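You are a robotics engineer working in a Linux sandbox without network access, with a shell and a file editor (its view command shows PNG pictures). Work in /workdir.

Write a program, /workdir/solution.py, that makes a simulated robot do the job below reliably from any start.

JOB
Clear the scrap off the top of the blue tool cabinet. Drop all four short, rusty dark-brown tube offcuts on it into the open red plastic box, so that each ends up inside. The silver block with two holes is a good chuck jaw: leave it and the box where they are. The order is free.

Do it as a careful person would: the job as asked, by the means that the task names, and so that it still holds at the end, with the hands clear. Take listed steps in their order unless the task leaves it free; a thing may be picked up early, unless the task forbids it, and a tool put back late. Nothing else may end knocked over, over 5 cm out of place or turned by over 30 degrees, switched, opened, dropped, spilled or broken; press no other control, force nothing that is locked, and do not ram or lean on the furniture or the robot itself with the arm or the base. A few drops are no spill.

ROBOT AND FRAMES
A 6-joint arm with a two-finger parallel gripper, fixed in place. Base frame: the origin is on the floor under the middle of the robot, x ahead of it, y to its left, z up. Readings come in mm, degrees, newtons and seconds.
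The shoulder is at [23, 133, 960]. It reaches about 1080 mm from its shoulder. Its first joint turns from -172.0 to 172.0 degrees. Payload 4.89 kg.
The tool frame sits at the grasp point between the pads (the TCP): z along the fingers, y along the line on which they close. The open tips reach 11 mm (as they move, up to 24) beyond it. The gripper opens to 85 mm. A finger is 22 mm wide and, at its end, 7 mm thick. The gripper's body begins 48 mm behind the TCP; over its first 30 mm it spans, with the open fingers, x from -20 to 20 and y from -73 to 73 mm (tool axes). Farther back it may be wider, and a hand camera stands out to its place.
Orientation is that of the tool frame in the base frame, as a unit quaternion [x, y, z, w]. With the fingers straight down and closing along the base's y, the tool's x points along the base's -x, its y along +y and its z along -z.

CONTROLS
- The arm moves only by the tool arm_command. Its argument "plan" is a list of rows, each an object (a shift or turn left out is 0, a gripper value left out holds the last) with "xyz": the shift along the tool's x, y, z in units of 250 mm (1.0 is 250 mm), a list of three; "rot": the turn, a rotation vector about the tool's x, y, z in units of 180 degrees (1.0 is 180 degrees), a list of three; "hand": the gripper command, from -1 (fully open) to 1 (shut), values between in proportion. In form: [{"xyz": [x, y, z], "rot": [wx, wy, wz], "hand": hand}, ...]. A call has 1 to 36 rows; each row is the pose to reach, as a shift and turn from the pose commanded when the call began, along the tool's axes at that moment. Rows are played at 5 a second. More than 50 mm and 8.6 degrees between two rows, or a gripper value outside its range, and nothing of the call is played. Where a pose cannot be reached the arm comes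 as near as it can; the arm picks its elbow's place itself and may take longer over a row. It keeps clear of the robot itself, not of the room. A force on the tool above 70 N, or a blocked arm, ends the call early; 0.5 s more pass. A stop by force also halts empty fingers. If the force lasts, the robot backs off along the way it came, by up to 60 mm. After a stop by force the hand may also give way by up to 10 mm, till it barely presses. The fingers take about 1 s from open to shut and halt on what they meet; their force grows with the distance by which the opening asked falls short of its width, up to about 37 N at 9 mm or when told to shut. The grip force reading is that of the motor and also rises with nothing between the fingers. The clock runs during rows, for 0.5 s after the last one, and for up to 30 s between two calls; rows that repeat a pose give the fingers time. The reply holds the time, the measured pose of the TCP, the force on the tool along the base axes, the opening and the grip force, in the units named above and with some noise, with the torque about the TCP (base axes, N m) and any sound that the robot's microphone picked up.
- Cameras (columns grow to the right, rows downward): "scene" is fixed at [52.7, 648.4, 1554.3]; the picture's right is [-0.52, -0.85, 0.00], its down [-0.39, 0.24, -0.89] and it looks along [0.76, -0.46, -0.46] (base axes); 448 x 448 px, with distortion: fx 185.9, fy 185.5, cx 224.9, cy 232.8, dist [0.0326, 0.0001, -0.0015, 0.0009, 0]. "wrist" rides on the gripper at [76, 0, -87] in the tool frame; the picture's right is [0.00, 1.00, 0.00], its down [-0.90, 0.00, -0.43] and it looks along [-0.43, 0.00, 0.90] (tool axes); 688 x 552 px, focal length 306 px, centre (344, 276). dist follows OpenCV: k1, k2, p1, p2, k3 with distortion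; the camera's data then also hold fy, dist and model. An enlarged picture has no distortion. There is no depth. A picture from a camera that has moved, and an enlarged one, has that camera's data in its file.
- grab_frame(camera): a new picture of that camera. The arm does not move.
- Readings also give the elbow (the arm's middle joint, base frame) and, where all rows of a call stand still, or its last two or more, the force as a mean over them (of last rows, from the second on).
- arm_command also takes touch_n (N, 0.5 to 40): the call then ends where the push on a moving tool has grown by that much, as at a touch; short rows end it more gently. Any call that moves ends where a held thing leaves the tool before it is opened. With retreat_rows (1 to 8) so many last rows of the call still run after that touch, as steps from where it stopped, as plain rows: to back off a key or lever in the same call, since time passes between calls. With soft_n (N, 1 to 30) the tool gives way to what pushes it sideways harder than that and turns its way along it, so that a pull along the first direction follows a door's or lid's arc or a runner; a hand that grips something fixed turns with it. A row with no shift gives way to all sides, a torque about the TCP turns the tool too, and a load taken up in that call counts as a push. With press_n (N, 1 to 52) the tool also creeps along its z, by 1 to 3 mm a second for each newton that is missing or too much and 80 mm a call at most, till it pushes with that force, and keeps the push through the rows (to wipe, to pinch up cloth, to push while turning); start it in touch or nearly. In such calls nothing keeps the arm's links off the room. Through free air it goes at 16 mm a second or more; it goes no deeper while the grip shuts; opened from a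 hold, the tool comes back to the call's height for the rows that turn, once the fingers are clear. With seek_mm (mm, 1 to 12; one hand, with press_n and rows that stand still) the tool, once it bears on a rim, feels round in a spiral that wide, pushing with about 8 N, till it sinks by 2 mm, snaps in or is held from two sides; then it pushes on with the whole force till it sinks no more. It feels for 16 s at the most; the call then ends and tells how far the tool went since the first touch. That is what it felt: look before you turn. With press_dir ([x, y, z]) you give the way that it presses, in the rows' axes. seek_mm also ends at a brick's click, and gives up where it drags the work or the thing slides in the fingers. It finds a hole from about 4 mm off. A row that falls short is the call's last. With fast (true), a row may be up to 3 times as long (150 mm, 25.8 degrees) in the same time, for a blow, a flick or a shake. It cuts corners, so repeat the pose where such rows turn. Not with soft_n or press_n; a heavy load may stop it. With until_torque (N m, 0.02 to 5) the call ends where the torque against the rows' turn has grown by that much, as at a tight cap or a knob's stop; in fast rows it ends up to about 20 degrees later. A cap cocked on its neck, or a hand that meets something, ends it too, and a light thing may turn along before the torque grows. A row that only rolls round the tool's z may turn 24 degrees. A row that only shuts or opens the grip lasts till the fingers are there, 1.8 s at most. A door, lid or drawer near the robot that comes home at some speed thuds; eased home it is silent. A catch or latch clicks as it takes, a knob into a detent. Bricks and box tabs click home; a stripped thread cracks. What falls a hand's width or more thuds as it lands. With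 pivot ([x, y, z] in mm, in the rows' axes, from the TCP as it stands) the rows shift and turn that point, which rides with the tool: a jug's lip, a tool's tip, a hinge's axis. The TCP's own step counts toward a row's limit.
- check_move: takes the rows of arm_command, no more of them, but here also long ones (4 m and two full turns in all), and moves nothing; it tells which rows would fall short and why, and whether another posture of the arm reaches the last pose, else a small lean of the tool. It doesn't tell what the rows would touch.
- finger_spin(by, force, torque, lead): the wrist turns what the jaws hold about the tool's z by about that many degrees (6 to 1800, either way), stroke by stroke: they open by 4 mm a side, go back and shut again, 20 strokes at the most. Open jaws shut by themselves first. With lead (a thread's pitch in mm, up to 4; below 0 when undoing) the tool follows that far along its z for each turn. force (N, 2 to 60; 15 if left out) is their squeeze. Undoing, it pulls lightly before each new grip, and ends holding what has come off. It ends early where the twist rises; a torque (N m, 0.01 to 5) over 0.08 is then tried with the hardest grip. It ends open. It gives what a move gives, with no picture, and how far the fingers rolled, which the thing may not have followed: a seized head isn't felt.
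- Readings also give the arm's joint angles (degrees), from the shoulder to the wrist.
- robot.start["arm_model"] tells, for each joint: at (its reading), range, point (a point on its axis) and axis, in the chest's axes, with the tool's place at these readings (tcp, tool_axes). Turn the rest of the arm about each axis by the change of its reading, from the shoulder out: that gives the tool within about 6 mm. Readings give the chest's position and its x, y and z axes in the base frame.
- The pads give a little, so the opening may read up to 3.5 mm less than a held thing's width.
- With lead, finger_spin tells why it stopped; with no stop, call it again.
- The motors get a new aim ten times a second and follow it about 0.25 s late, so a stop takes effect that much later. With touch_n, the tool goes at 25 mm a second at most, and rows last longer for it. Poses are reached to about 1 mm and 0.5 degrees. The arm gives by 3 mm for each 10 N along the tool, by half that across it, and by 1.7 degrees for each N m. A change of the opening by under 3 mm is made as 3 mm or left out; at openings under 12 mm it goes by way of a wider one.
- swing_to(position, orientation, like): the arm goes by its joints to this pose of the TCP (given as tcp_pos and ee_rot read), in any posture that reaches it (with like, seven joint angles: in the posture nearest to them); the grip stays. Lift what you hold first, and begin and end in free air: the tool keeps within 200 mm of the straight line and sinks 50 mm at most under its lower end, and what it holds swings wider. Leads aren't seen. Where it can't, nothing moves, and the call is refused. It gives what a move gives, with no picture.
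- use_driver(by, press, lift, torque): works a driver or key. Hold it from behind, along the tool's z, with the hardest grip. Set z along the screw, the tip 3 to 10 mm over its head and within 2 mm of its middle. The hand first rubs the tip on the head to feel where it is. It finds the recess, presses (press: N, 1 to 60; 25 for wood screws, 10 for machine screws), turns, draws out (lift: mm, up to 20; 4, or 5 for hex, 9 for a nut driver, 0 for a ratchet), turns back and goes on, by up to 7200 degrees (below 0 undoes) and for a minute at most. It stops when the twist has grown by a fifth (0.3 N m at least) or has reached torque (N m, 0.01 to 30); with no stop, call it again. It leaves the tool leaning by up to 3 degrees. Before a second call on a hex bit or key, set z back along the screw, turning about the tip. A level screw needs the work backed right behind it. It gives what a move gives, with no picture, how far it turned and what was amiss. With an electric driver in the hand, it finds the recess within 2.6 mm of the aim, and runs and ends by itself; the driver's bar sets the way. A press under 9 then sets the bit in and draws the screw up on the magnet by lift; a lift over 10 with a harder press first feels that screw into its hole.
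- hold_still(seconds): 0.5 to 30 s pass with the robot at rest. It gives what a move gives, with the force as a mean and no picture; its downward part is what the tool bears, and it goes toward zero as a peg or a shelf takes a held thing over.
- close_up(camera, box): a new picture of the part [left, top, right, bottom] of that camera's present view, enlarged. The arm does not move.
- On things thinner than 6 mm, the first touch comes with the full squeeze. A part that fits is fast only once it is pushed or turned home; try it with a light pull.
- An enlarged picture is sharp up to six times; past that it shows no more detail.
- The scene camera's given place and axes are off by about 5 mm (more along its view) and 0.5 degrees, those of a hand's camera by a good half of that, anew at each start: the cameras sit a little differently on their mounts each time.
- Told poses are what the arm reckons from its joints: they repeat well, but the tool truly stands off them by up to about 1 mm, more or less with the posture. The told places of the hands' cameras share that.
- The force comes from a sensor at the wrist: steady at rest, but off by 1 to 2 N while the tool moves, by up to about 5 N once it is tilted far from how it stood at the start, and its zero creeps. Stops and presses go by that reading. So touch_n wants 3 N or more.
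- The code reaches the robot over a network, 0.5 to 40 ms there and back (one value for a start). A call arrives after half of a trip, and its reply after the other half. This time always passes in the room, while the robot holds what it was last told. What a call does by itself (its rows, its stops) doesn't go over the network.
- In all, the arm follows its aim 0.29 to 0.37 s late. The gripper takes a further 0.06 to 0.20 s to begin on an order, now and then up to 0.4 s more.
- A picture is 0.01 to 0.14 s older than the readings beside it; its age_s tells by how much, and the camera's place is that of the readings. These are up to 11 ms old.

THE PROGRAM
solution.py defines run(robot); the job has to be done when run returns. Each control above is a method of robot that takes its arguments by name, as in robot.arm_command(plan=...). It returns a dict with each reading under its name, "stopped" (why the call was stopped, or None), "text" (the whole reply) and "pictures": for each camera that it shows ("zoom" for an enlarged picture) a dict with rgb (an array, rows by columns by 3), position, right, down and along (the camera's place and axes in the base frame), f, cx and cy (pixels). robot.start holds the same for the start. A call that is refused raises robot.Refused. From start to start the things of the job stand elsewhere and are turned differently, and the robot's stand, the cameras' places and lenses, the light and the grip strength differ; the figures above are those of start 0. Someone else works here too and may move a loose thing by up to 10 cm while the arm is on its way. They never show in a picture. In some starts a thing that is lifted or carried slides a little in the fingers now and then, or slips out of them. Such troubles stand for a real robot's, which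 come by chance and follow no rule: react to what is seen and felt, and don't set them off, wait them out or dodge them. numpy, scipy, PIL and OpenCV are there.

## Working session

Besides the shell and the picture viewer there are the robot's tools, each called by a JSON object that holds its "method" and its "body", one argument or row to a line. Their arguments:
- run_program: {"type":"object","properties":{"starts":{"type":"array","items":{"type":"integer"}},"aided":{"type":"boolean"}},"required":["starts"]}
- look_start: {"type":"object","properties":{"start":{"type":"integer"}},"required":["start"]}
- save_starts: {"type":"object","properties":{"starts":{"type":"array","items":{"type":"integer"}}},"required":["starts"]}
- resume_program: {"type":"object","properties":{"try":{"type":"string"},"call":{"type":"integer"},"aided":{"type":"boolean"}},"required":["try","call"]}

Start 0 reads:
time: 0.0
tcp_pos: [323.9, 213.3, 1321.1]
ee_rot: [0.0, 1.0, 0.0, 0.0]
force: [0.0, 0.0, 0.0]
ft_torque: [0.0, 0.0, 0.0]
grip_width: 85.2
grasp_force: 0.1
joint angles: [15.7, -17.4, 0.0, 77.1, 59.8, 90.0, 15.7]
elbow: [-64.1, -28.0, 1366.0]
chest position: [-0.0, -0.1, 959.8]
chest axes: [[1.0, 0.0, 0.0], [0.0, 1.0, 0.0], [0.0, 0.0, 1.0]]
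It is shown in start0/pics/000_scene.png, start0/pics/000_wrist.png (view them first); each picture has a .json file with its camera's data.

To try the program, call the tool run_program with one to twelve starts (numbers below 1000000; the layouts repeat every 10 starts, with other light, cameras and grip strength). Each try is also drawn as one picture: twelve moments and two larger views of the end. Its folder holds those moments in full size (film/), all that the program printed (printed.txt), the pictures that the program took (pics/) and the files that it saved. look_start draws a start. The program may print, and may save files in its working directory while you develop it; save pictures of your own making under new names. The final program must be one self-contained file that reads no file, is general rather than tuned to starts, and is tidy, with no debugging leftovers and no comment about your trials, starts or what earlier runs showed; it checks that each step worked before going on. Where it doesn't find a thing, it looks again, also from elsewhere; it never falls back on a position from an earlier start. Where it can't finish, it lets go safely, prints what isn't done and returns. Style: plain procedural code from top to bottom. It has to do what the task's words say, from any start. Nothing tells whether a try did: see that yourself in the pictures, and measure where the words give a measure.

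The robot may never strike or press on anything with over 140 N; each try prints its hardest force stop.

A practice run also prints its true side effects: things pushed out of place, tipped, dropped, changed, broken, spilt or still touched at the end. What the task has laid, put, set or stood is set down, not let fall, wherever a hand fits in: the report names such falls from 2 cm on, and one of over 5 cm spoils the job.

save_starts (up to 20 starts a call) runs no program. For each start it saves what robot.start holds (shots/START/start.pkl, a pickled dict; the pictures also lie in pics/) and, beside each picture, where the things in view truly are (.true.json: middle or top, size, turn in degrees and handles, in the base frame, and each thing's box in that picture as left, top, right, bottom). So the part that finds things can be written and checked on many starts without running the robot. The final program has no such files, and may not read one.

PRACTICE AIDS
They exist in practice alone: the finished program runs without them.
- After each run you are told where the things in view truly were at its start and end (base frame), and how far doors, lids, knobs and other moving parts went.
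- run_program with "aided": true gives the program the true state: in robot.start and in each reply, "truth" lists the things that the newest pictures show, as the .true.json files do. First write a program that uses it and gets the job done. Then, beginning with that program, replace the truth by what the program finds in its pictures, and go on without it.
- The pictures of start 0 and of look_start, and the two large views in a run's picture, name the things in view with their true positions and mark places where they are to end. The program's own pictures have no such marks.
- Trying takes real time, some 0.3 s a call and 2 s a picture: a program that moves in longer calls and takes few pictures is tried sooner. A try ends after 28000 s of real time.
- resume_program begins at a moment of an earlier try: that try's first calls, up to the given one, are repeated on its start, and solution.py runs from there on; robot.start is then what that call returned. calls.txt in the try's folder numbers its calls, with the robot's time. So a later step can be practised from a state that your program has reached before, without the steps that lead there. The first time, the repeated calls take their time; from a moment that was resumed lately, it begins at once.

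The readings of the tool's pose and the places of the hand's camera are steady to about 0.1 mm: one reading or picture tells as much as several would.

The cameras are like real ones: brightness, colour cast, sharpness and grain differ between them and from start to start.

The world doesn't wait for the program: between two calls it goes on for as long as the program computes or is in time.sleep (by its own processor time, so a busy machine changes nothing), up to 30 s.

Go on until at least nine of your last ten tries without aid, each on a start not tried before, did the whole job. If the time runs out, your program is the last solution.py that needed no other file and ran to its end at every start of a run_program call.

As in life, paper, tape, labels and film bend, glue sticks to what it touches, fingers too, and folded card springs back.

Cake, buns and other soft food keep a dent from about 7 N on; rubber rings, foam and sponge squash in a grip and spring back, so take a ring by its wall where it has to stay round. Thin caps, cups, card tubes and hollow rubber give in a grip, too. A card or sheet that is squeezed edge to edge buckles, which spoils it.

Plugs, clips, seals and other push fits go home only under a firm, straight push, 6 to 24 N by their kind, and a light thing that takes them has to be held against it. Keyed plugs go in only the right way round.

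```bash
cd /workdir; ls -laR . | head -50; cat start0/pics/*.json
```

```text
.:
total 16
drwxr-xr-x  4 agent agent 4096 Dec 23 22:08 .
drwxr-xr-x 22 root  root  4096 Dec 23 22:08 ..
drwxr-xr-x  2 agent agent 4096 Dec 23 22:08 pics
drwxr-xr-x  3 agent agent 4096 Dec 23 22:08 start0

./pics:
total 8
drwxr-xr-x 2 agent agent 4096 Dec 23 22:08 .
drwxr-xr-x 4 agent agent 4096 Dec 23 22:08 ..

./start0:
total 12
drwxr-xr-x 3 agent agent 4096 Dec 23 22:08 .
drwxr-xr-x 4 agent agent 4096 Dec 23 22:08 ..
drwxr-xr-x 2 agent agent 4096 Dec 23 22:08 pics

./start0/pics:
total 776
drwxr-xr-x 2 agent agent   4096 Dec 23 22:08 .
drwxr-xr-x 3 agent agent   4096 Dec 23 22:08 ..
-rw-r--r-- 1 agent agent    274 Jan  1  1970 000_scene.json
-rw-r--r-- 1 agent agent 278755 Jan  1  1970 000_scene.png
-rw-r--r-- 1 agent agent    192 Jan  1  1970 000_wrist.json
-rw-r--r-- 1 agent agent 491559 Jan  1  1970 000_wrist.png
{"position": [52.7, 648.4, 1554.3], "right": [-0.5214, -0.8533, 0.0], "down": [-0.3929, 0.2401, -0.8877], "along": [0.7575, -0.4628, -0.4605], "f": 185.9, "cx": 224.9, "cy": 232.8, "fy": 185.5, "dist": [0.0326, 0.0001, -0.0015, 0.0009, 0], "model": "radial", "age_s": 0.091}{"position": [247.8, 213.0, 1407.4], "right": [0.0005, 1.0, 0.0012], "down": [0.9028, -0.001, 0.4301], "along": [0.4301, 0.0009, -0.9028], "f": 305.9, "cx": 344.0, "cy": 276.0, "age_s": 0.034}
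```

View /workdir/start0/pics/000_scene.png

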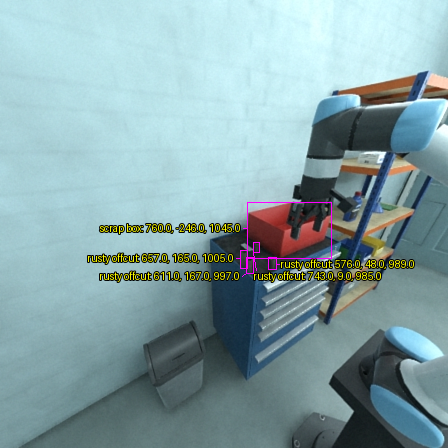

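View /workdir/start0/pics/000_wrist.png

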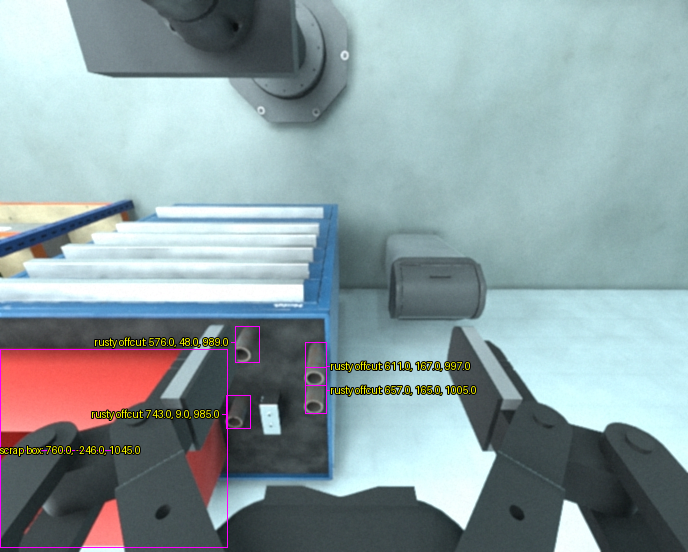

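{"method": "save_starts", "body": {
  "starts": [0,1,2,3,4,5,6,7,8,9,10,11,12,13,14,15,16,17,18,19]
}}

```text
shots/0: start.pkl, pics/000_scene.true.json, pics/000_wrist.true.json
shots/1: start.pkl, pics/000_scene.true.json, pics/000_wrist.true.json
shots/2: start.pkl, pics/000_scene.true.json, pics/000_wrist.true.json
shots/3: start.pkl, pics/000_scene.true.json, pics/000_wrist.true.json
shots/4: start.pkl, pics/000_scene.true.json, pics/000_wrist.true.json
shots/5: start.pkl, pics/000_scene.true.json, pics/000_wrist.true.json
shots/6: start.pkl, pics/000_scene.true.json, pics/000_wrist.true.json
shots/7: start.pkl, pics/000_scene.true.json, pics/000_wrist.true.json
shots/8: start.pkl, pics/000_scene.true.json, pics/000_wrist.true.json
shots/9: start.pkl, pics/000_scene.true.json, pics/000_wrist.true.json
shots/10: start.pkl, pics/000_scene.true.json, pics/000_wrist.true.json
shots/11: start.pkl, pics/000_scene.true.json, pics/000_wrist.true.json
shots/12: start.pkl, pics/000_scene.true.json, pics/000_wrist.true.json
shots/13: start.pkl, pics/000_scene.true.json, pics/000_wrist.true.json
shots/14: start.pkl, pics/000_scene.true.json, pics/000_wrist.true.json
shots/15: start.pkl, pics/000_scene.true.json, pics/000_wrist.true.json
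shots/16: start.pkl, pics/000_scene.true.json, pics/000_wrist.true.json
shots/17: start.pkl, pics/000_scene.true.json, pics/000_wrist.true.json
shots/18: start.pkl, pics/000_scene.true.json, pics/000_wrist.true.json
shots/19: start.pkl, pics/000_scene.true.json, pics/000_wrist.true.json
```

```bash
cd /workdir; ls -R shots | head -30; cat shots/0/pics/*.true.json; python3 -c "
import pickle
d=pickle.load(open('shots/0/start.pkl','rb'))
for k,v in d.items():
    if k!='pictures': print(k,v)
for k,v in d['pictures'].items(): print(k,{a:b for a,b in v.items() if a!='rgb'})
"; nproc; python3 -c "import cv2,scipy,numpy;print(cv2.__version__,scipy.__version__,numpy.__version__)"
```

```text
shots:
0
1
10
11
12
13
14
15
16
17
18
19
2
3
4
5
6
7
8
9

shots/0:
pics
start.pkl

shots/0/pics:
000_scene.json
000_scene.png
000_scene.true.json
{"time_s": 0.0, "things": [{"name": "rusty offcut", "centre": [743.0, 9.0, 985.0], "size": [30.0, 30.0, 50.0], "yaw": 22.0, "tilt": 0, "foot_top_z": [960.0, 1010.0], "box": [253, 242, 259, 252]}, {"name": "scrap box", "centre": [760.0, -246.0, 1045.0], "size": [300.0, 400.0, 170.0], "yaw": 0.0, "tilt": 0, "foot_top_z": [960.0, 1130.0], "box": [247, 202, 331, 258]}, {"name": "rusty offcut", "centre": [576.0, 48.0, 989.0], "size": [30.0, 30.0, 58.0], "yaw": -63.0, "tilt": 0, "foot_top_z": [960.0, 1018.0], "box": [268, 257, 276, 269]}, {"name": "rusty offcut", "centre": [657.0, 165.0, 1005.0], "size": [30.0, 30.0, 90.0], "yaw": -90.0, "tilt": 0, "foot_top_z": [960.0, 1050.0], "box": [240, 250, 247, 268]}, {"name": "rusty offcut", "centre": [611.0, 167.0, 997.0], "size": [30.0, 30.0, 74.0], "yaw": -4.0, "tilt": 0, "foot_top_z": [960.0, 1034.0], "box": [246, 257, 253, 273]}]}{"time_s": 0.0, "things": [{"name": "rusty offcut", "centre": [743.0, 9.0, 985.0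], "size": [30.0, 30.0, 50.0], "yaw": 22.0, "tilt": 0, "foot_top_z": [960.0, 1010.0], "box": [226, 395, 250, 428]}, {"name": "scrap box", "centre": [760.0, -246.0, 1045.0], "size": [300.0, 400.0, 170.0], "yaw": 0.0, "tilt": 0, "foot_top_z": [960.0, 1130.0], "box": [0, 349, 227, 547]}, {"name": "rusty offcut", "centre": [576.0, 48.0, 989.0], "size": [30.0, 30.0, 58.0], "yaw": -63.0, "tilt": 0, "foot_top_z": [960.0, 1018.0], "box": [235, 326, 259, 362]}, {"name": "rusty offcut", "centre": [657.0, 165.0, 1005.0], "size": [30.0, 30.0, 90.0], "yaw": -90.0, "tilt": 0, "foot_top_z": [960.0, 1050.0], "box": [305, 367, 326, 413]}, {"name": "rusty offcut", "centre": [611.0, 167.0, 997.0], "size": [30.0, 30.0, 74.0], "yaw": -4.0, "tilt": 0, "foot_top_z": [960.0, 1034.0], "box": [305, 342, 326, 385]}]}stopped None
text time: 0.0
tcp_pos: [323.9, 213.3, 1321.1]
ee_rot: [0.0, 1.0, 0.0, 0.0]
force: [0.0, 0.0, 0.0]
ft_torque: [0.0, 0.0, 0.0]
grip_width: 85.2
grasp_force: 0.1
joint angles: [15.7, -17.4, 0.0, 77.1, 59.8, 90.0, 15.7]
elbow: [-64.1, -28.0, 1366.0]
chest position: [-0.0, -0.1, 959.8]
chest axes: [[1.0, 0.0, 0.0], [0.0, 1.0, 0.0], [0.0, 0.0, 1.0]]
time 0.0
tcp_pos [323.9, 213.3, 1321.1]
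ee_rot [0.0, 1.0, 0.0, 0.0]
force [0.0, 0.0, 0.0]
ft_torque [0.0, 0.0, 0.0]
grip_width 85.2
grasp_force 0.1
joint angles [15.7, -17.4, 0.0, 77.1, 59.8, 90.0, 15.7]
elbow [-64.1, -28.0, 1366.0]
chest position [-0.0, -0.1, 959.8]
chest axes [[1.0, 0.0, 0.0], [0.0, 1.0, 0.0], [0.0, 0.0, 1.0]]
arm_model {'at': [15.65, -17.39, 0.0, 77.14, 59.8, 89.96, 15.65], 'range': [[-170.0, 170.0], [-95.0, 112.0], [0.0, 0.0], [2.0, 164.0], [-66.0, 273.0], [-170.0, 170.0], [-175.0, 175.0]], 'point': [[60.0, 0.0, 0.0], [22.8, 132.9, 0.0], [22.8, 132.9, 0.0], [-64.2, -27.5, 405.6], [261.9, 63.8, 603.1], [227.6, 186.1, 603.1], [324.0, 213.2, 503.1]], 'axis': [[0.0, 0.0, 1.0], [-0.2698, 0.9629, 0.0], [0.0, 0.0, 0.0], [-0.2698, 0.9629, 0.0], [0.2698, -0.9629, 0.0], [-0.9629, -0.2698, -0.0009], [0.0007, 0.0009, -1.0]], 'slides': [False, False, False, False, False, False, False], 'tcp': [324.0, 213.3, 361.1], 'tool_axes': [[-1.0, 0.0, -0.0007], [0.0, 1.0, 0.0009], [0.0007, 0.0009, -1.0]]}
scene {'position': array([  52.7,  648.4, 1554.3]), 'right': array([-0.5214, -0.8533,  0.    ]), 'down': array([-0.3929,  0.2401, -0.8877]), 'along': array([ 0.7575, -0.4628, -0.4605]), 'f': 185.9, 'cx': 224.9, 'cy': 232.8, 'fy': 185.5, 'dist': array([ 0.0326,  0.0001, -0.0015,  0.0009,  0.    ]), 'model': 'radial', 'age_s': 0.091}
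wrist {'position': array([ 247.8,  213. , 1407.4]), 'right': array([5.0e-04, 1.0e+00, 1.2e-03]), 'down': array([ 0.9028, -0.001 ,  0.4301]), 'along': array([ 4.301e-01,  9.000e-04, -9.028e-01]), 'f': 305.9, 'cx': 344.0, 'cy': 276.0, 'age_s': 0.034}
2
4.12.0 1.16.1 2.3.5
```

```bash
cd /workdir; python3 -c "
import pickle,json,numpy as np,cv2
for s in range(20):
    d=pickle.load(open(f'shots/{s}/start.pkl','rb'))
    print(s,d['tcp_pos'],d['ee_rot'],d['joint angles'],d['chest position'],d['pictures']['scene']['position'],d['pictures']['scene']['f'],d['pictures']['scene']['rgb'].shape,d['pictures']['wrist']['f'],d['pictures']['wrist']['rgb'].shape)
    seen={}
    for c in ['scene','wrist']:
        for t in json.load(open(f'shots/{s}/pics/000_{c}.true.json'))['things']:
            seen[tuple(t['centre'])]=t
    for k,t in seen.items(): print('    ',t['name'],t['centre'],t['size'],t['yaw'],t['tilt'],t['foot_top_z'])
for c in ['scene','wrist']:
  for g in range(2):
    ims=[pickle.load(open(f'shots/{s}/start.pkl','rb'))['pictures'][c]['rgb'] for s in range(g*10,g*10+10)]
    sz=(448,448) if c=='scene' else (516,414)
    ims=[cv2.resize(i,sz) for i in ims]+[np.zeros((sz[1],sz[0],3),np.uint8)]*2
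    m=np.vstack([np.hstack(ims[r*4:r*4+4]) for r in range(3)])
    cv2.imwrite(f'pics/m_{c}{g}.png',m[:,:,::-1])
"
```

```text
0 [323.9, 213.3, 1321.1] [0.0, 1.0, 0.0, 0.0] [15.7, -17.4, 0.0, 77.1, 59.8, 90.0, 15.7] [-0.0, -0.1, 959.8] [  52.7  648.4 1554.3] 185.9 (448, 448, 3) 305.9 (552, 688, 3)
     rusty offcut [743.0, 9.0, 985.0] [30.0, 30.0, 50.0] 22.0 0 [960.0, 1010.0]
     scrap box [760.0, -246.0, 1045.0] [300.0, 400.0, 170.0] 0.0 0 [960.0, 1130.0]
     rusty offcut [576.0, 48.0, 989.0] [30.0, 30.0, 58.0] -63.0 0 [960.0, 1018.0]
     rusty offcut [657.0, 165.0, 1005.0] [30.0, 30.0, 90.0] -90.0 0 [960.0, 1050.0]
     rusty offcut [611.0, 167.0, 997.0] [30.0, 30.0, 74.0] -4.0 0 [960.0, 1034.0]
1 [314.7, 226.1, 1321.5] [0.0, 1.0, 0.001, 0.002] [18.4, -17.3, 0.0, 77.0, 60.0, 90.0, 18.3] [0.0, -0.1, 960.1] [  52.2 -497.9 1554.2] 191.7 (448, 448, 3) 305.9 (552, 688, 3)
     rusty offcut [864.0, 208.0, 985.0] [30.0, 30.0, 50.0] -98.0 0 [960.0, 1010.0]
     scrap box [814.0, -230.0, 1045.0] [300.0, 400.0, 170.0] 0.0 0 [960.0, 1130.0]
     rusty offcut [563.0, 45.0, 989.0] [30.0, 30.0, 58.0] -176.0 0 [960.0, 1018.0]
     rusty offcut [939.0, 205.0, 1005.0] [30.0, 30.0, 90.0] -158.0 0 [960.0, 1050.0]
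     rusty offcut [569.0, 128.0, 997.0] [30.0, 30.0, 74.0] -8.0 0 [960.0, 1034.0]
2 [314.7, 301.6, 1320.8] [0.0, 1.0, 0.0, 0.0] [30.0, -10.1, 0.0, 72.0, 61.9, 90.0, 30.0] [0.0, 0.1, 960.0] [ 400.2  647.  1714. ] 205.3 (448, 448, 3) 305.9 (552, 688, 3)
     rusty offcut [750.0, 137.0, 985.0] [30.0, 30.0, 50.0] 172.0 0 [960.0, 1010.0]
     scrap box [625.0, -280.0, 1045.0] [300.0, 400.0, 170.0] 0.0 0 [960.0, 1130.0]
     rusty offcut [597.0, 88.0, 989.0] [30.0, 30.0, 58.0] 22.0 0 [960.0, 1018.0]
     rusty offcut [834.0, -46.0, 1005.0] [30.0, 30.0, 90.0] -90.0 0 [960.0, 1050.0]
     rusty offcut [577.0, 159.0, 997.0] [30.0, 30.0, 74.0] 73.0 0 [960.0, 1034.0]
3 [262.5, 285.2, 1368.3] [0.0, 1.0, -0.001, 0.0] [32.1, -12.3, 0.0, 65.4, 53.1, 90.0, 32.1] [-0.1, -0.1, 959.8] [ 400.5  646.8 1554.5] 166.1 (448, 448, 3) 305.9 (552, 688, 3)
     rusty offcut [719.0, 156.0, 985.0] [30.0, 30.0, 50.0] 99.0 0 [960.0, 1010.0]
     scrap box [760.0, -241.0, 1045.0] [300.0, 400.0, 170.0] 0.0 0 [960.0, 1130.0]
     rusty offcut [579.0, 103.0, 989.0] [30.0, 30.0, 58.0] -89.0 0 [960.0, 1018.0]
     rusty offcut [959.0, 27.0, 1005.0] [30.0, 30.0, 90.0] -81.0 0 [960.0, 1050.0]
     rusty offcut [634.0, 65.0, 997.0] [30.0, 30.0, 74.0] -8.0 0 [960.0, 1034.0]
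4 [339.9, 186.2, 1384.1] [0.0, 1.0, 0.0, 0.001] [10.2, -12.6, 0.0, 62.8, 50.2, 90.0, 10.2] [-0.0, -0.1, 960.0] [ 400.1  647.1 1714.1] 184.7 (448, 448, 3) 305.9 (552, 688, 3)
     rusty offcut [753.0, -43.0, 985.0] [30.0, 30.0, 50.0] -91.0 0 [960.0, 1010.0]
     scrap box [632.0, -282.0, 1045.0] [300.0, 400.0, 170.0] 180.0 0 [960.0, 1130.0]
     rusty offcut [553.0, -51.0, 989.0] [30.0, 30.0, 58.0] 175.0 0 [960.0, 1018.0]
     rusty offcut [811.0, -11.0, 1005.0] [30.0, 30.0, 90.0] -161.0 0 [960.0, 1050.0]
     rusty offcut [509.0, 18.0, 997.0] [30.0, 30.0, 74.0] -110.0 0 [960.0, 1034.0]
5 [431.4, -100.5, 1320.5] [0.0, 1.0, 0.0, 0.0] [-35.5, -11.4, 0.0, 73.1, 61.6, 90.0, -35.5] [0.1, 0.0, 960.2] [  52.5  647.7 1555. ] 178.1 (448, 448, 3) 305.9 (552, 688, 3)
     rusty offcut [797.0, 187.0, 985.0] [30.0, 30.0, 50.0] -66.0 0 [960.0, 1010.0]
     scrap box [747.0, -230.0, 1045.0] [300.0, 400.0, 170.0] 0.0 0 [960.0, 1130.0]
     rusty offcut [544.0, 163.0, 989.0] [30.0, 30.0, 58.0] -117.0 0 [960.0, 1018.0]
     rusty offcut [717.0, 143.0, 1005.0] [30.0, 30.0, 90.0] -119.0 0 [960.0, 1050.0]
     rusty offcut [621.0, 50.0, 997.0] [30.0, 30.0, 74.0] 3.0 0 [960.0, 1034.0]
6 [387.9, -19.1, 1320.9] [0.0, 1.0, 0.0, 0.0] [-27.4, -18.8, 0.0, 78.0, 59.2, 90.0, -27.5] [-0.1, 0.0, 960.1] [  52.8  498.6 1554.5] 201.9 (448, 448, 3) 305.9 (552, 688, 3)
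     rusty offcut [797.0, 150.0, 985.0] [30.0, 30.0, 50.0] 16.0 0 [960.0, 1010.0]
     scrap box [753.0, -241.0, 1045.0] [300.0, 400.0, 170.0] -180.0 0 [960.0, 1130.0]
     rusty offcut [546.0, -105.0, 989.0] [30.0, 30.0, 58.0] 45.0 0 [960.0, 1018.0]
     rusty offcut [690.0, -4.0, 1005.0] [30.0, 30.0, 90.0] -175.0 0 [960.0, 1050.0]
     rusty offcut [526.0, -17.0, 997.0] [30.0, 30.0, 74.0] 31.0 0 [960.0, 1034.0]
7 [282.4, -267.0, 1320.8] [0.0, 1.0, 0.0, 0.001] [-72.9, -16.4, 0.0, 76.5, 60.2, 89.9, -72.9] [-0.0, -0.3, 959.9] [ 221.6  647.  1554.9] 204.6 (448, 448, 3) 305.9 (552, 688, 3)
     rusty offcut [714.0, -19.0, 985.0] [30.0, 30.0, 50.0] 45.0 0 [960.0, 1010.0]
     scrap box [826.0, -330.0, 1045.0] [300.0, 400.0, 170.0] 0.0 0 [960.0, 1130.0]
     rusty offcut [563.0, -283.0, 989.0] [30.0, 30.0, 58.0] 144.0 0 [960.0, 1018.0]
     rusty offcut [801.0, -66.0, 1005.0] [30.0, 30.0, 90.0] -156.0 0 [960.0, 1050.0]
     rusty offcut [589.0, 8.0, 997.0] [30.0, 30.0, 74.0] 166.0 0 [960.0, 1034.0]
8 [332.4, -200.1, 1368.8] [0.0, 1.0, 0.0, 0.0] [-59.7, -13.8, 0.0, 66.4, 52.6, 90.0, -59.7] [-0.0, -0.0, 960.0] [  51.5  647.6 1713.9] 169.9 (448, 448, 3) 305.9 (552, 688, 3)
     rusty offcut [780.0, -88.0, 985.0] [30.0, 30.0, 50.0] -26.0 0 [960.0, 1010.0]
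     scrap box [705.0, -293.0, 1045.0] [300.0, 400.0, 170.0] -87.0 0 [960.0, 1130.0]
     rusty offcut [625.0, 74.0, 989.0] [30.0, 30.0, 58.0] -156.0 0 [960.0, 1018.0]
     rusty offcut [891.0, -27.0, 1005.0] [30.0, 30.0, 90.0] -49.0 0 [960.0, 1050.0]
     rusty offcut [626.0, -2.0, 997.0] [30.0, 30.0, 74.0] -63.0 0 [960.0, 1034.0]
9 [375.2, -98.9, 1320.8] [0.0, 1.0, 0.0, 0.0] [-41.3, -18.5, 0.0, 77.9, 59.3, 90.0, -41.3] [-0.0, -0.1, 960.1] [ 401.2  647.2 1714.2] 203.5 (448, 448, 3) 305.9 (552, 688, 3)
     rusty offcut [885.0, -228.0, 985.0] [30.0, 30.0, 50.0] -98.0 0 [960.0, 1010.0]
     scrap box [650.0, -256.0, 1045.0] [300.0, 400.0, 170.0] -177.0 0 [960.0, 1130.0]
     rusty offcut [707.0, 6.0, 989.0] [30.0, 30.0, 58.0] -58.0 0 [960.0, 1018.0]
     rusty offcut [664.0, 129.0, 1005.0] [30.0, 30.0, 90.0] -20.0 0 [960.0, 1050.0]
     rusty offcut [549.0, 141.0, 997.0] [30.0, 30.0, 74.0] 94.0 0 [960.0, 1034.0]
10 [373.9, 104.2, 1354.4] [0.0, 1.0, 0.0, 0.001] [-5.5, -16.0, 0.0, 70.5, 54.5, 90.0, -5.5] [0.1, 0.2, 960.0] [  51.5  647.2 1554.4] 169.2 (448, 448, 3) 305.9 (552, 688, 3)
     rusty offcut [743.0, 9.0, 985.0] [30.0, 30.0, 50.0] 22.0 0 [960.0, 1010.0]
     scrap box [760.0, -246.0, 1045.0] [300.0, 400.0, 170.0] 0.0 0 [960.0, 1130.0]
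     rusty offcut [576.0, 48.0, 989.0] [30.0, 30.0, 58.0] -63.0 0 [960.0, 1018.0]
     rusty offcut [657.0, 165.0, 1005.0] [30.0, 30.0, 90.0] -90.0 0 [960.0, 1050.0]
     rusty offcut [611.0, 167.0, 997.0] [30.0, 30.0, 74.0] -4.0 0 [960.0, 1034.0]
11 [375.9, 98.9, 1320.5] [0.001, 1.0, 0.0, 0.0] [-6.5, -18.5, 0.0, 77.9, 59.4, 90.0, -6.4] [-0.0, -0.1, 960.1] [  51.8 -498.2 1553.6] 164.7 (448, 448, 3) 305.9 (552, 688, 3)
     rusty offcut [864.0, 208.0, 985.0] [30.0, 30.0, 50.0] -98.0 0 [960.0, 1010.0]
     scrap box [814.0, -230.0, 1045.0] [300.0, 400.0, 170.0] 0.0 0 [960.0, 1130.0]
     rusty offcut [563.0, 45.0, 989.0] [30.0, 30.0, 58.0] -176.0 0 [960.0, 1018.0]
     rusty offcut [939.0, 205.0, 1005.0] [30.0, 30.0, 90.0] -158.0 0 [960.0, 1050.0]
     rusty offcut [569.0, 128.0, 997.0] [30.0, 30.0, 74.0] -8.0 0 [960.0, 1034.0]
12 [302.4, -242.6, 1320.8] [0.0, 1.0, 0.0, 0.0] [-68.0, -16.9, 0.0, 76.9, 59.9, 90.0, -68.0] [0.1, 0.2, 959.9] [ 221.3  647.2 1554.4] 210.8 (448, 448, 3) 305.9 (552, 688, 3)
     rusty offcut [750.0, 137.0, 985.0] [30.0, 30.0, 50.0] 172.0 0 [960.0, 1010.0]
     scrap box [625.0, -280.0, 1045.0] [300.0, 400.0, 170.0] 0.0 0 [960.0, 1130.0]
     rusty offcut [597.0, 88.0, 989.0] [30.0, 30.0, 58.0] 22.0 0 [960.0, 1018.0]
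     rusty offcut [834.0, -46.0, 1005.0] [30.0, 30.0, 90.0] -90.0 0 [960.0, 1050.0]
     rusty offcut [577.0, 159.0, 997.0] [30.0, 30.0, 74.0] 73.0 0 [960.0, 1034.0]
13 [385.9, 40.4, 1320.7] [0.0, 1.0, 0.0, -0.001] [-17.0, -18.8, 0.0, 78.0, 59.2, 90.0, -17.0] [0.1, -0.0, 960.0] [ 222.2  647.9 1554.1] 185.0 (448, 448, 3) 305.9 (552, 688, 3)
     rusty offcut [719.0, 156.0, 985.0] [30.0, 30.0, 50.0] 99.0 0 [960.0, 1010.0]
     scrap box [760.0, -241.0, 1045.0] [300.0, 400.0, 170.0] 0.0 0 [960.0, 1130.0]
     rusty offcut [579.0, 103.0, 989.0] [30.0, 30.0, 58.0] -89.0 0 [960.0, 1018.0]
     rusty offcut [959.0, 27.0, 1005.0] [30.0, 30.0, 90.0] -81.0 0 [960.0, 1050.0]
     rusty offcut [634.0, 65.0, 997.0] [30.0, 30.0, 74.0] -8.0 0 [960.0, 1034.0]
14 [386.4, 28.8, 1383.6] [0.002, 1.0, 0.0, 0.0] [-19.1, -13.7, 0.0, 63.6, 49.9, 90.0, -18.9] [-0.1, -0.1, 960.1] [ 401.   647.6 1713.6] 222.3 (448, 448, 3) 305.9 (552, 688, 3)
     rusty offcut [753.0, -43.0, 985.0] [30.0, 30.0, 50.0] -91.0 0 [960.0, 1010.0]
     scrap box [632.0, -282.0, 1045.0] [300.0, 400.0, 170.0] 180.0 0 [960.0, 1130.0]
     rusty offcut [553.0, -51.0, 989.0] [30.0, 30.0, 58.0] 175.0 0 [960.0, 1018.0]
     rusty offcut [811.0, -11.0, 1005.0] [30.0, 30.0, 90.0] -161.0 0 [960.0, 1050.0]
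     rusty offcut [509.0, 18.0, 997.0] [30.0, 30.0, 74.0] -110.0 0 [960.0, 1034.0]
     soft chuck jaw [586.0, 40.0, 980.0] [78.0, 32.0, 40.0] 0.0 0 [960.0, 1000.0]
15 [385.8, 38.8, 1357.8] [0.0, 1.0, 0.0, 0.001] [-17.3, -16.0, 0.0, 69.8, 53.9, 90.0, -17.3] [-0.0, 0.1, 959.9] [  52.3  497.6 1554.8] 165.6 (448, 448, 3) 305.9 (552, 688, 3)
     rusty offcut [797.0, 187.0, 985.0] [30.0, 30.0, 50.0] -66.0 0 [960.0, 1010.0]
     scrap box [747.0, -230.0, 1045.0] [300.0, 400.0, 170.0] 0.0 0 [960.0, 1130.0]
     rusty offcut [544.0, 163.0, 989.0] [30.0, 30.0, 58.0] -117.0 0 [960.0, 1018.0]
     rusty offcut [717.0, 143.0, 1005.0] [30.0, 30.0, 90.0] -119.0 0 [960.0, 1050.0]
     rusty offcut [621.0, 50.0, 997.0] [30.0, 30.0, 74.0] 3.0 0 [960.0, 1034.0]
16 [380.3, -78.1, 1320.7] [0.0, 1.0, 0.0, 0.0] [-37.7, -18.6, 0.0, 78.0, 59.3, 90.0, -37.7] [0.1, -0.0, 960.0] [ 401.6  497.5 1714. ] 173.0 (448, 448, 3) 305.9 (552, 688, 3)
     rusty offcut [797.0, 150.0, 985.0] [30.0, 30.0, 50.0] 16.0 0 [960.0, 1010.0]
     scrap box [753.0, -241.0, 1045.0] [300.0, 400.0, 170.0] -180.0 0 [960.0, 1130.0]
     rusty offcut [546.0, -105.0, 989.0] [30.0, 30.0, 58.0] 45.0 0 [960.0, 1018.0]
     rusty offcut [690.0, -4.0, 1005.0] [30.0, 30.0, 90.0] -175.0 0 [960.0, 1050.0]
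     rusty offcut [526.0, -17.0, 997.0] [30.0, 30.0, 74.0] 31.0 0 [960.0, 1034.0]
17 [359.2, -147.3, 1321.2] [0.0, 1.0, -0.001, 0.0] [-49.9, -18.2, 0.0, 77.6, 59.5, 90.0, -49.9] [-0.0, -0.0, 960.0] [  52.2  498.3 1713.9] 165.4 (448, 448, 3) 305.9 (552, 688, 3)
     rusty offcut [714.0, -19.0, 985.0] [30.0, 30.0, 50.0] 45.0 0 [960.0, 1010.0]
     scrap box [826.0, -330.0, 1045.0] [300.0, 400.0, 170.0] 0.0 0 [960.0, 1130.0]
     rusty offcut [563.0, -283.0, 989.0] [30.0, 30.0, 58.0] 144.0 0 [960.0, 1018.0]
     rusty offcut [801.0, -66.0, 1005.0] [30.0, 30.0, 90.0] -156.0 0 [960.0, 1050.0]
     rusty offcut [589.0, 8.0, 997.0] [30.0, 30.0, 74.0] 166.0 0 [960.0, 1034.0]
18 [364.0, 134.4, 1352.3] [0.0, 1.0, 0.0, -0.001] [0.1, -15.9, 0.0, 70.7, 54.8, 90.0, 0.0] [0.1, 0.1, 959.9] [  52.2  497.4 1554.9] 197.4 (448, 448, 3) 305.9 (552, 688, 3)
     rusty offcut [780.0, -88.0, 985.0] [30.0, 30.0, 50.0] -26.0 0 [960.0, 1010.0]
     scrap box [705.0, -293.0, 1045.0] [300.0, 400.0, 170.0] -87.0 0 [960.0, 1130.0]
     rusty offcut [625.0, 74.0, 989.0] [30.0, 30.0, 58.0] -156.0 0 [960.0, 1018.0]
     rusty offcut [891.0, -27.0, 1005.0] [30.0, 30.0, 90.0] -49.0 0 [960.0, 1050.0]
     rusty offcut [626.0, -2.0, 997.0] [30.0, 30.0, 74.0] -63.0 0 [960.0, 1034.0]
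19 [368.0, 230.7, 1321.5] [0.0, 1.0, 0.001, 0.0] [16.4, -11.4, 0.0, 72.9, 61.6, 89.9, 16.4] [0.1, -0.0, 960.0] [ 400.3  497.5 1553.5] 229.6 (448, 448, 3) 305.9 (552, 688, 3)
     scrap box [650.0, -256.0, 1045.0] [300.0, 400.0, 170.0] -177.0 0 [960.0, 1130.0]
     rusty offcut [707.0, 6.0, 989.0] [30.0, 30.0, 58.0] -58.0 0 [960.0, 1018.0]
     rusty offcut [664.0, 129.0, 1005.0] [30.0, 30.0, 90.0] -20.0 0 [960.0, 1050.0]
     rusty offcut [549.0, 141.0, 997.0] [30.0, 30.0, 74.0] 94.0 0 [960.0, 1034.0]
```

View /workdir/pics/m_wrist0.png

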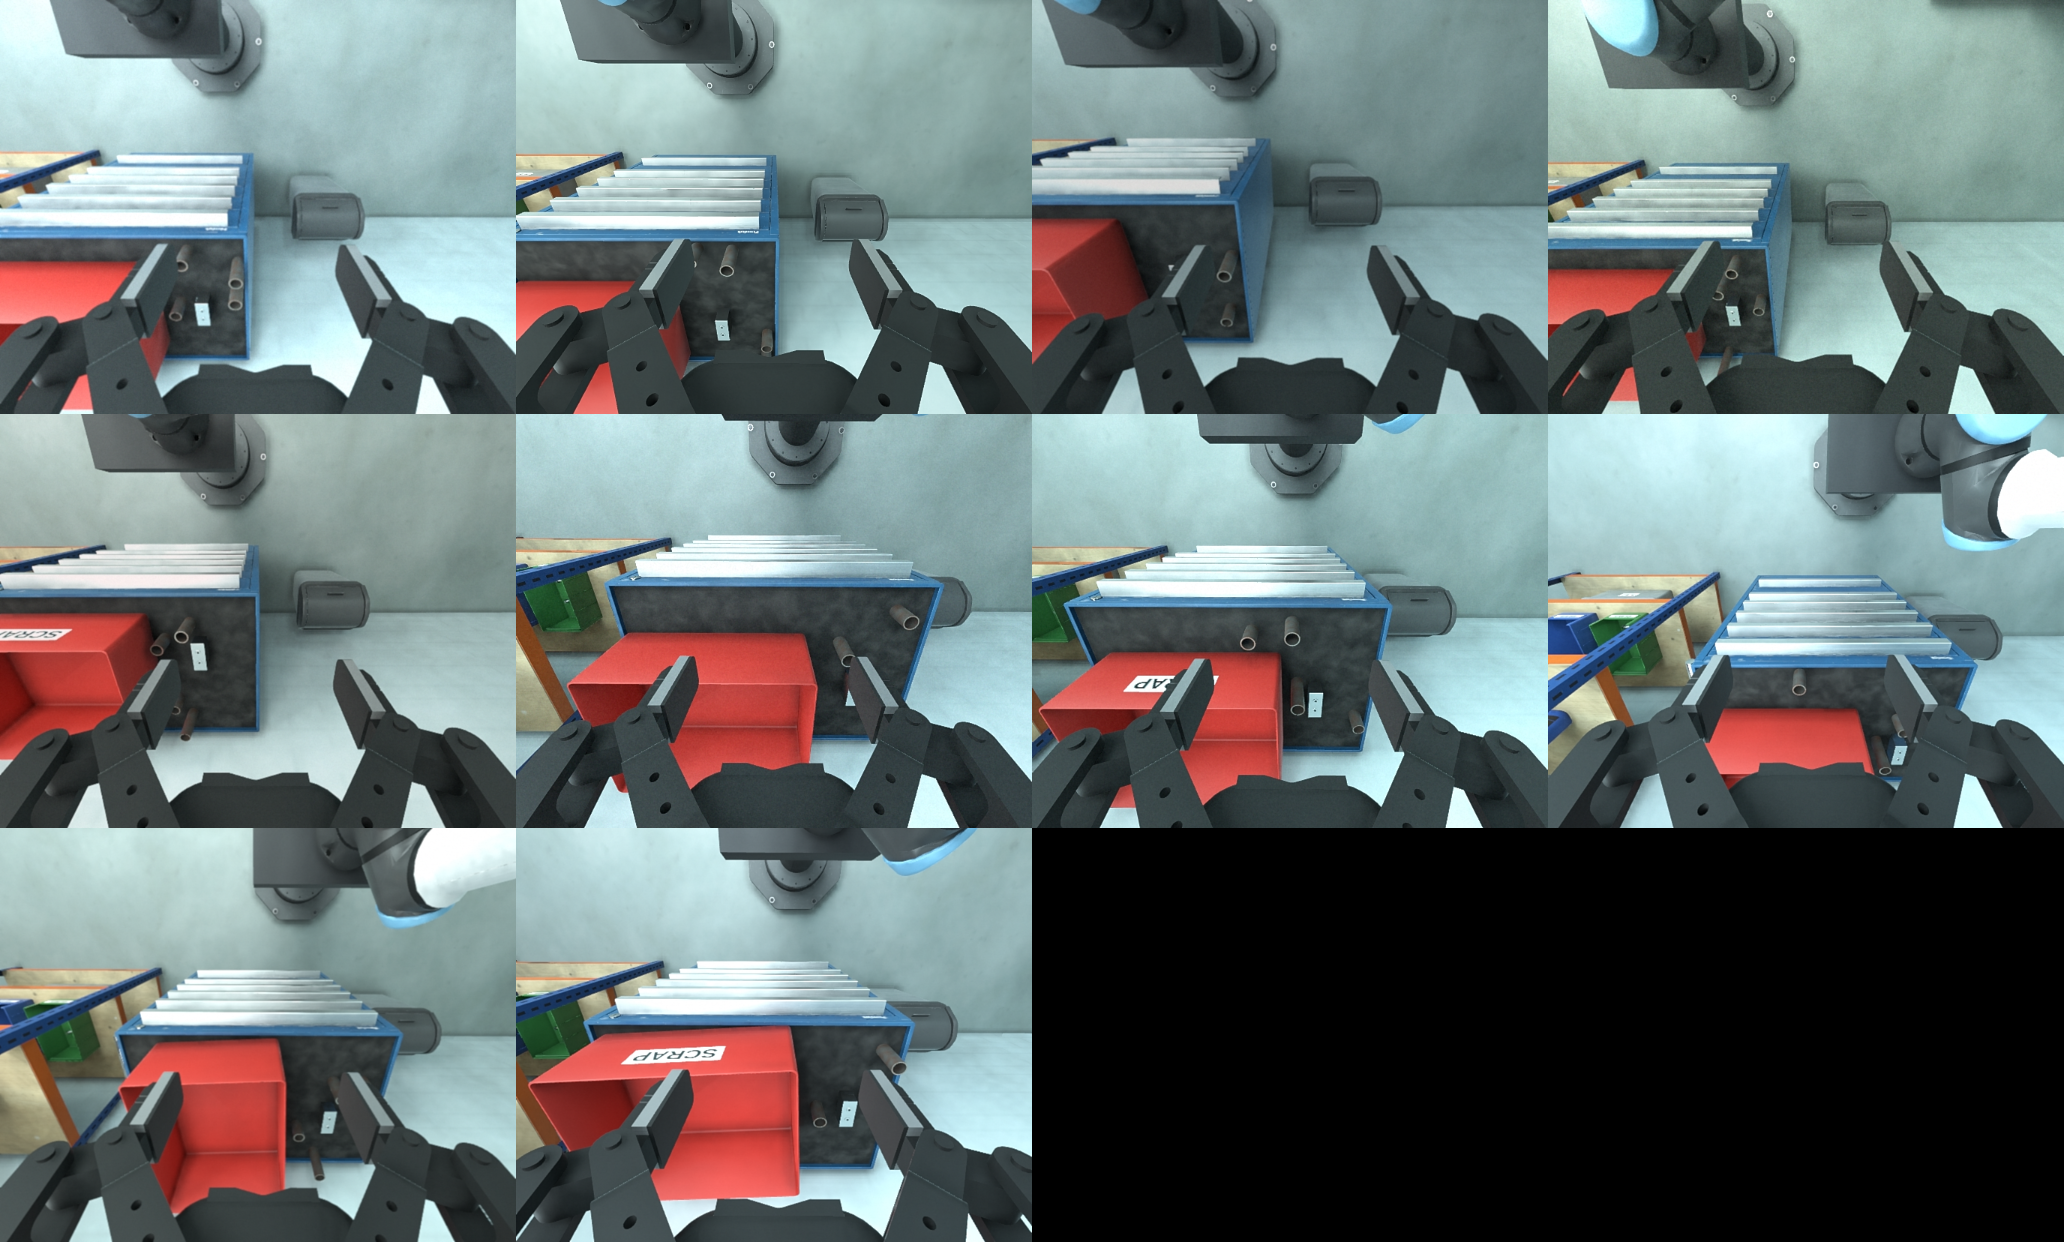

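View /workdir/pics/m_scene0.png

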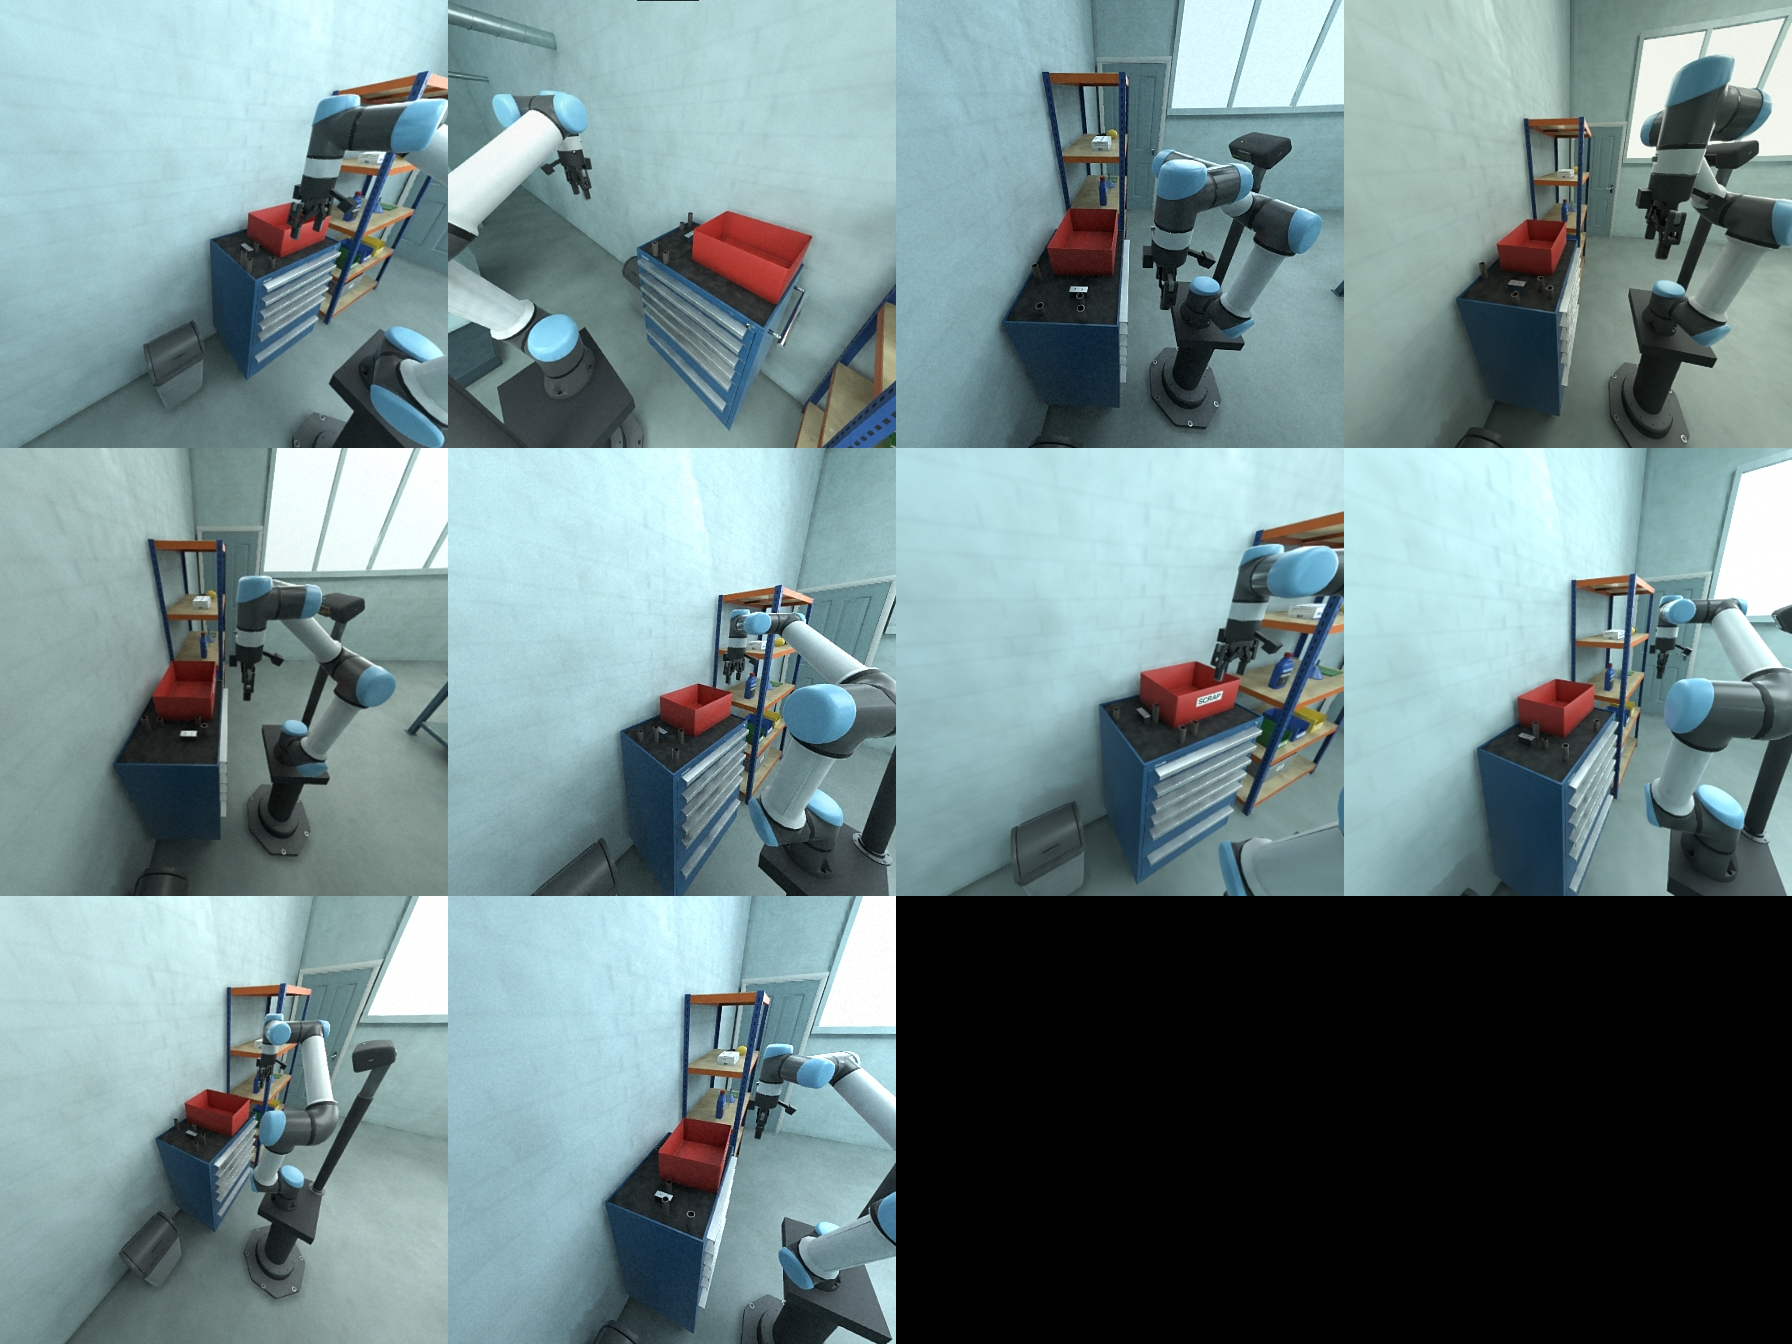

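```bash
cd /workdir; cat > solution.py <<'EOF'
import numpy as np, pickle, time
from scipy.spatial.transform import Rotation as Rot

def pose(r):
    return np.array(r["tcp_pos"], float), Rot.from_quat(r["ee_rot"]).as_matrix()

def move(robot, r, p, R, hand=None):
    p0, R0 = pose(r)
    d = R0.T @ (np.array(p, float) - p0)
    w = Rot.from_matrix(R0.T @ R).as_rotvec(degrees=True)
    n = int(max(2, np.ceil(np.linalg.norm(d) / 40), np.ceil(np.linalg.norm(w) / 8)))
    plan = [{"xyz": list(d * k / n / 250), "rot": list(w * k / n / 180)} for k in range(1, n + 1)]
    plan += [dict(plan[-1])]
    if hand is not None:
        for row in plan: row["hand"] = hand
    r = robot.arm_command(plan=plan)
    p1, R1 = pose(r)
    print("move", p, "err", p1 - p, Rot.from_matrix(R1.T @ R).as_rotvec(degrees=True).round(2), list(r["pictures"]), r["stopped"], r["joint angles"], r["time"])
    return r

DOWN = np.diag([-1., 1, -1])
def run(robot):
    r = robot.start
    out = []
    for p, pitch in [((520, -100, 1400), 0), ((620, 100, 1400), 0), ((780, 100, 1350), 25), ((780, -200, 1350), 25), ((850, -50, 1300), 40)]:
        R = Rot.from_euler("y", pitch, degrees=True).as_matrix() @ DOWN
        print(robot.check_move(plan=[{"xyz": list(pose(r)[1].T @ (np.array(p) - pose(r)[0]) / 250), "rot": list(Rot.from_matrix(pose(r)[1].T @ R).as_rotvec() / np.pi)}]))
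        if p[0] > 700: continue
        r = move(robot, r, p, R)
        print(r["text"])
        out.append(r)
        out.append(robot.grab_frame(camera="wrist"))
    z = robot.close_up(camera="wrist", box=[230, 150, 460, 380])
    print({k: v for k, v in z["pictures"]["zoom"].items() if k != "rgb"}, z["pictures"]["zoom"]["rgb"].shape, z["text"])
    z = robot.close_up(camera="scene", box=[130, 120, 330, 320])
    for h in [-0.5, 0, 0.3, 1]:
        r = move(robot, r, pose(r)[0], pose(r)[1], h)
        r = robot.hold_still(seconds=1)
        print(h, r["grip_width"], r["grasp_force"])
        out.append(robot.grab_frame(camera="wrist"))
    pickle.dump(out, open("out.pkl", "wb"))
EOF
```

```text
(no output)
```

{"method": "run_program", "body": {
  "starts": [2]
}}

```text
start 2: the program ran to its end; ended at 19 s after 23 calls; force stops 0; side effects: none; picture: runs/002_start2/film.png
truly, at the start (base frame, mm): rusty offcut middle [750.0, 137.0, 985.0], turned 172.0 degrees; scrap box middle [625.0, -280.0, 1045.0], turned 0.0 degrees; rusty offcut middle [597.0, 88.0, 989.0], turned 22.0 degrees; rusty offcut middle [834.0, -46.0, 1005.0], turned -90.0 degrees; rusty offcut middle [577.0, 159.0, 997.0], turned 73.0 degrees
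truly, at the end (base frame, mm): rusty offcut middle [750.0, 137.0, 985.0], turned 172.0 degrees; scrap box middle [625.0, -280.0, 1045.0], turned 0.0 degrees; rusty offcut middle [597.0, 88.0, 989.0], turned 22.0 degrees; rusty offcut middle [834.0, -46.0, 1005.0], turned -90.0 degrees; rusty offcut middle [577.0, 159.0, 997.0], turned 73.0 degrees; soft chuck jaw middle [615.0, 40.0, 980.0], turned 0.0 degrees
row is in reach', 'every row is in reach': '', 'pictures': {}}
move (620, 100, 1400) err [-0.6  0.2 -0.5] [0.   0.34 0.  ] [] None [-3.5, 32.5, 0.0, 2.1, 34.9, 90.0, -3.5] 5.5
time: 5.5
tcp_pos: [619.4, 100.2, 1399.5]
ee_rot: [0.0, 1.0, 0.0, 0.003]
force: [-0.4, 0.2, 0.2]
ft_torque: [-0.02, -0.07, 0.0]
grip_width: 85.1
grasp_force: 0.0
joint angles: [-3.5, 32.5, 0.0, 2.1, 34.9, 90.0, -3.5]
elbow: [288.1, -7.0, 1317.9]
joints allow a turn about the tool's z of: [170.0, -170.0]
chest position: [0.0, 0.1, 960.0]
chest axes: [[1.0, 0.0001, 0.0], [-0.0001, 1.0, 0.0], [0.0, 0.0, 1.0]]
{'stopped': None, 'text': 'would fall short: row 1 (row 1: joint 3 at its end (1 is at the shoulder); short by 168.0 mm and 26.0 degrees; no clear posture reaches the last pose from here)', 'would fall short': 'row 1 (row 1: joint 3 at its end (1 is at the shoulder); short by 168.0 mm and 26.0 degrees; no clear posture reaches the last pose from here)', 'pictures': {}}
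{'stopped': None, 'text': 'would fall short: row 1 (row 1: joint 3 at its end (1 is at the shoulder); short by 344.0 mm and 26.0 degrees; no clear posture reaches the last pose from here)', 'would fall short': 'row 1 (row 1: joint 3 at its end (1 is at the shoulder); short by 344.0 mm and 26.0 degrees; no clear posture reaches the last pose from here)', 'pictures': {}}
{'stopped': None, 'text': 'would fall short: row 1 (row 1: joint 3 at its end (1 is at the shoulder); short by 293.0 mm and 41.0 degrees; no clear posture reaches the last pose from here)', 'would fall short': 'row 1 (row 1: joint 3 at its end (1 is at the shoulder); short by 293.0 mm and 41.0 degrees; no clear posture reaches the last pose from here)', 'pictures': {}}
{'position': array([ 543. ,   99.8, 1485.4]), 'right': array([4.0e-04, 1.0e+00, 1.1e-03]), 'down': array([ 9.004e-01, -8.000e-04,  4.349e-01]), 'along': array([ 4.349e-01,  9.000e-04, -9.004e-01]), 'f': 734.2, 'cx': 341.6, 'cy': 302.4, 'age_s': 0.029} (552, 688, 3) 2.40 times; it has an f, cx and cy of its own
move [ 619.4  100.2 1399.5] err [ 0.  -0.2  0. ] [0. 0. 0.] [] None [-3.5, 32.5, 0.0, 2.1, 34.9, 89.9, -3.5] 7.3
-0.5 64.3 0.1
move [ 619.4  100.  1399.5] err [0. 0. 0.] [0. 0. 0.] [] None [-3.5, 32.5, 0.0, 2.1, 34.9, 89.9, -3.5] 10.6
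0 42.2 0.0
move [ 619.4  100.  1399.5] err [0. 0. 0.] [0. 0. 0.] [] None [-3.5, 32.5, 0.0, 2.1, 34.9, 89.9, -3.5] 13.7
0.3 30.4 0.2
move [ 619.4  100.  1399.5] err [0. 0. 0.] [0. 0. 0.] [] None [-3.5, 32.5, 0.0, 2.1, 34.9, 89.9, -3.5] 17.0
1 0.0 26.0
```

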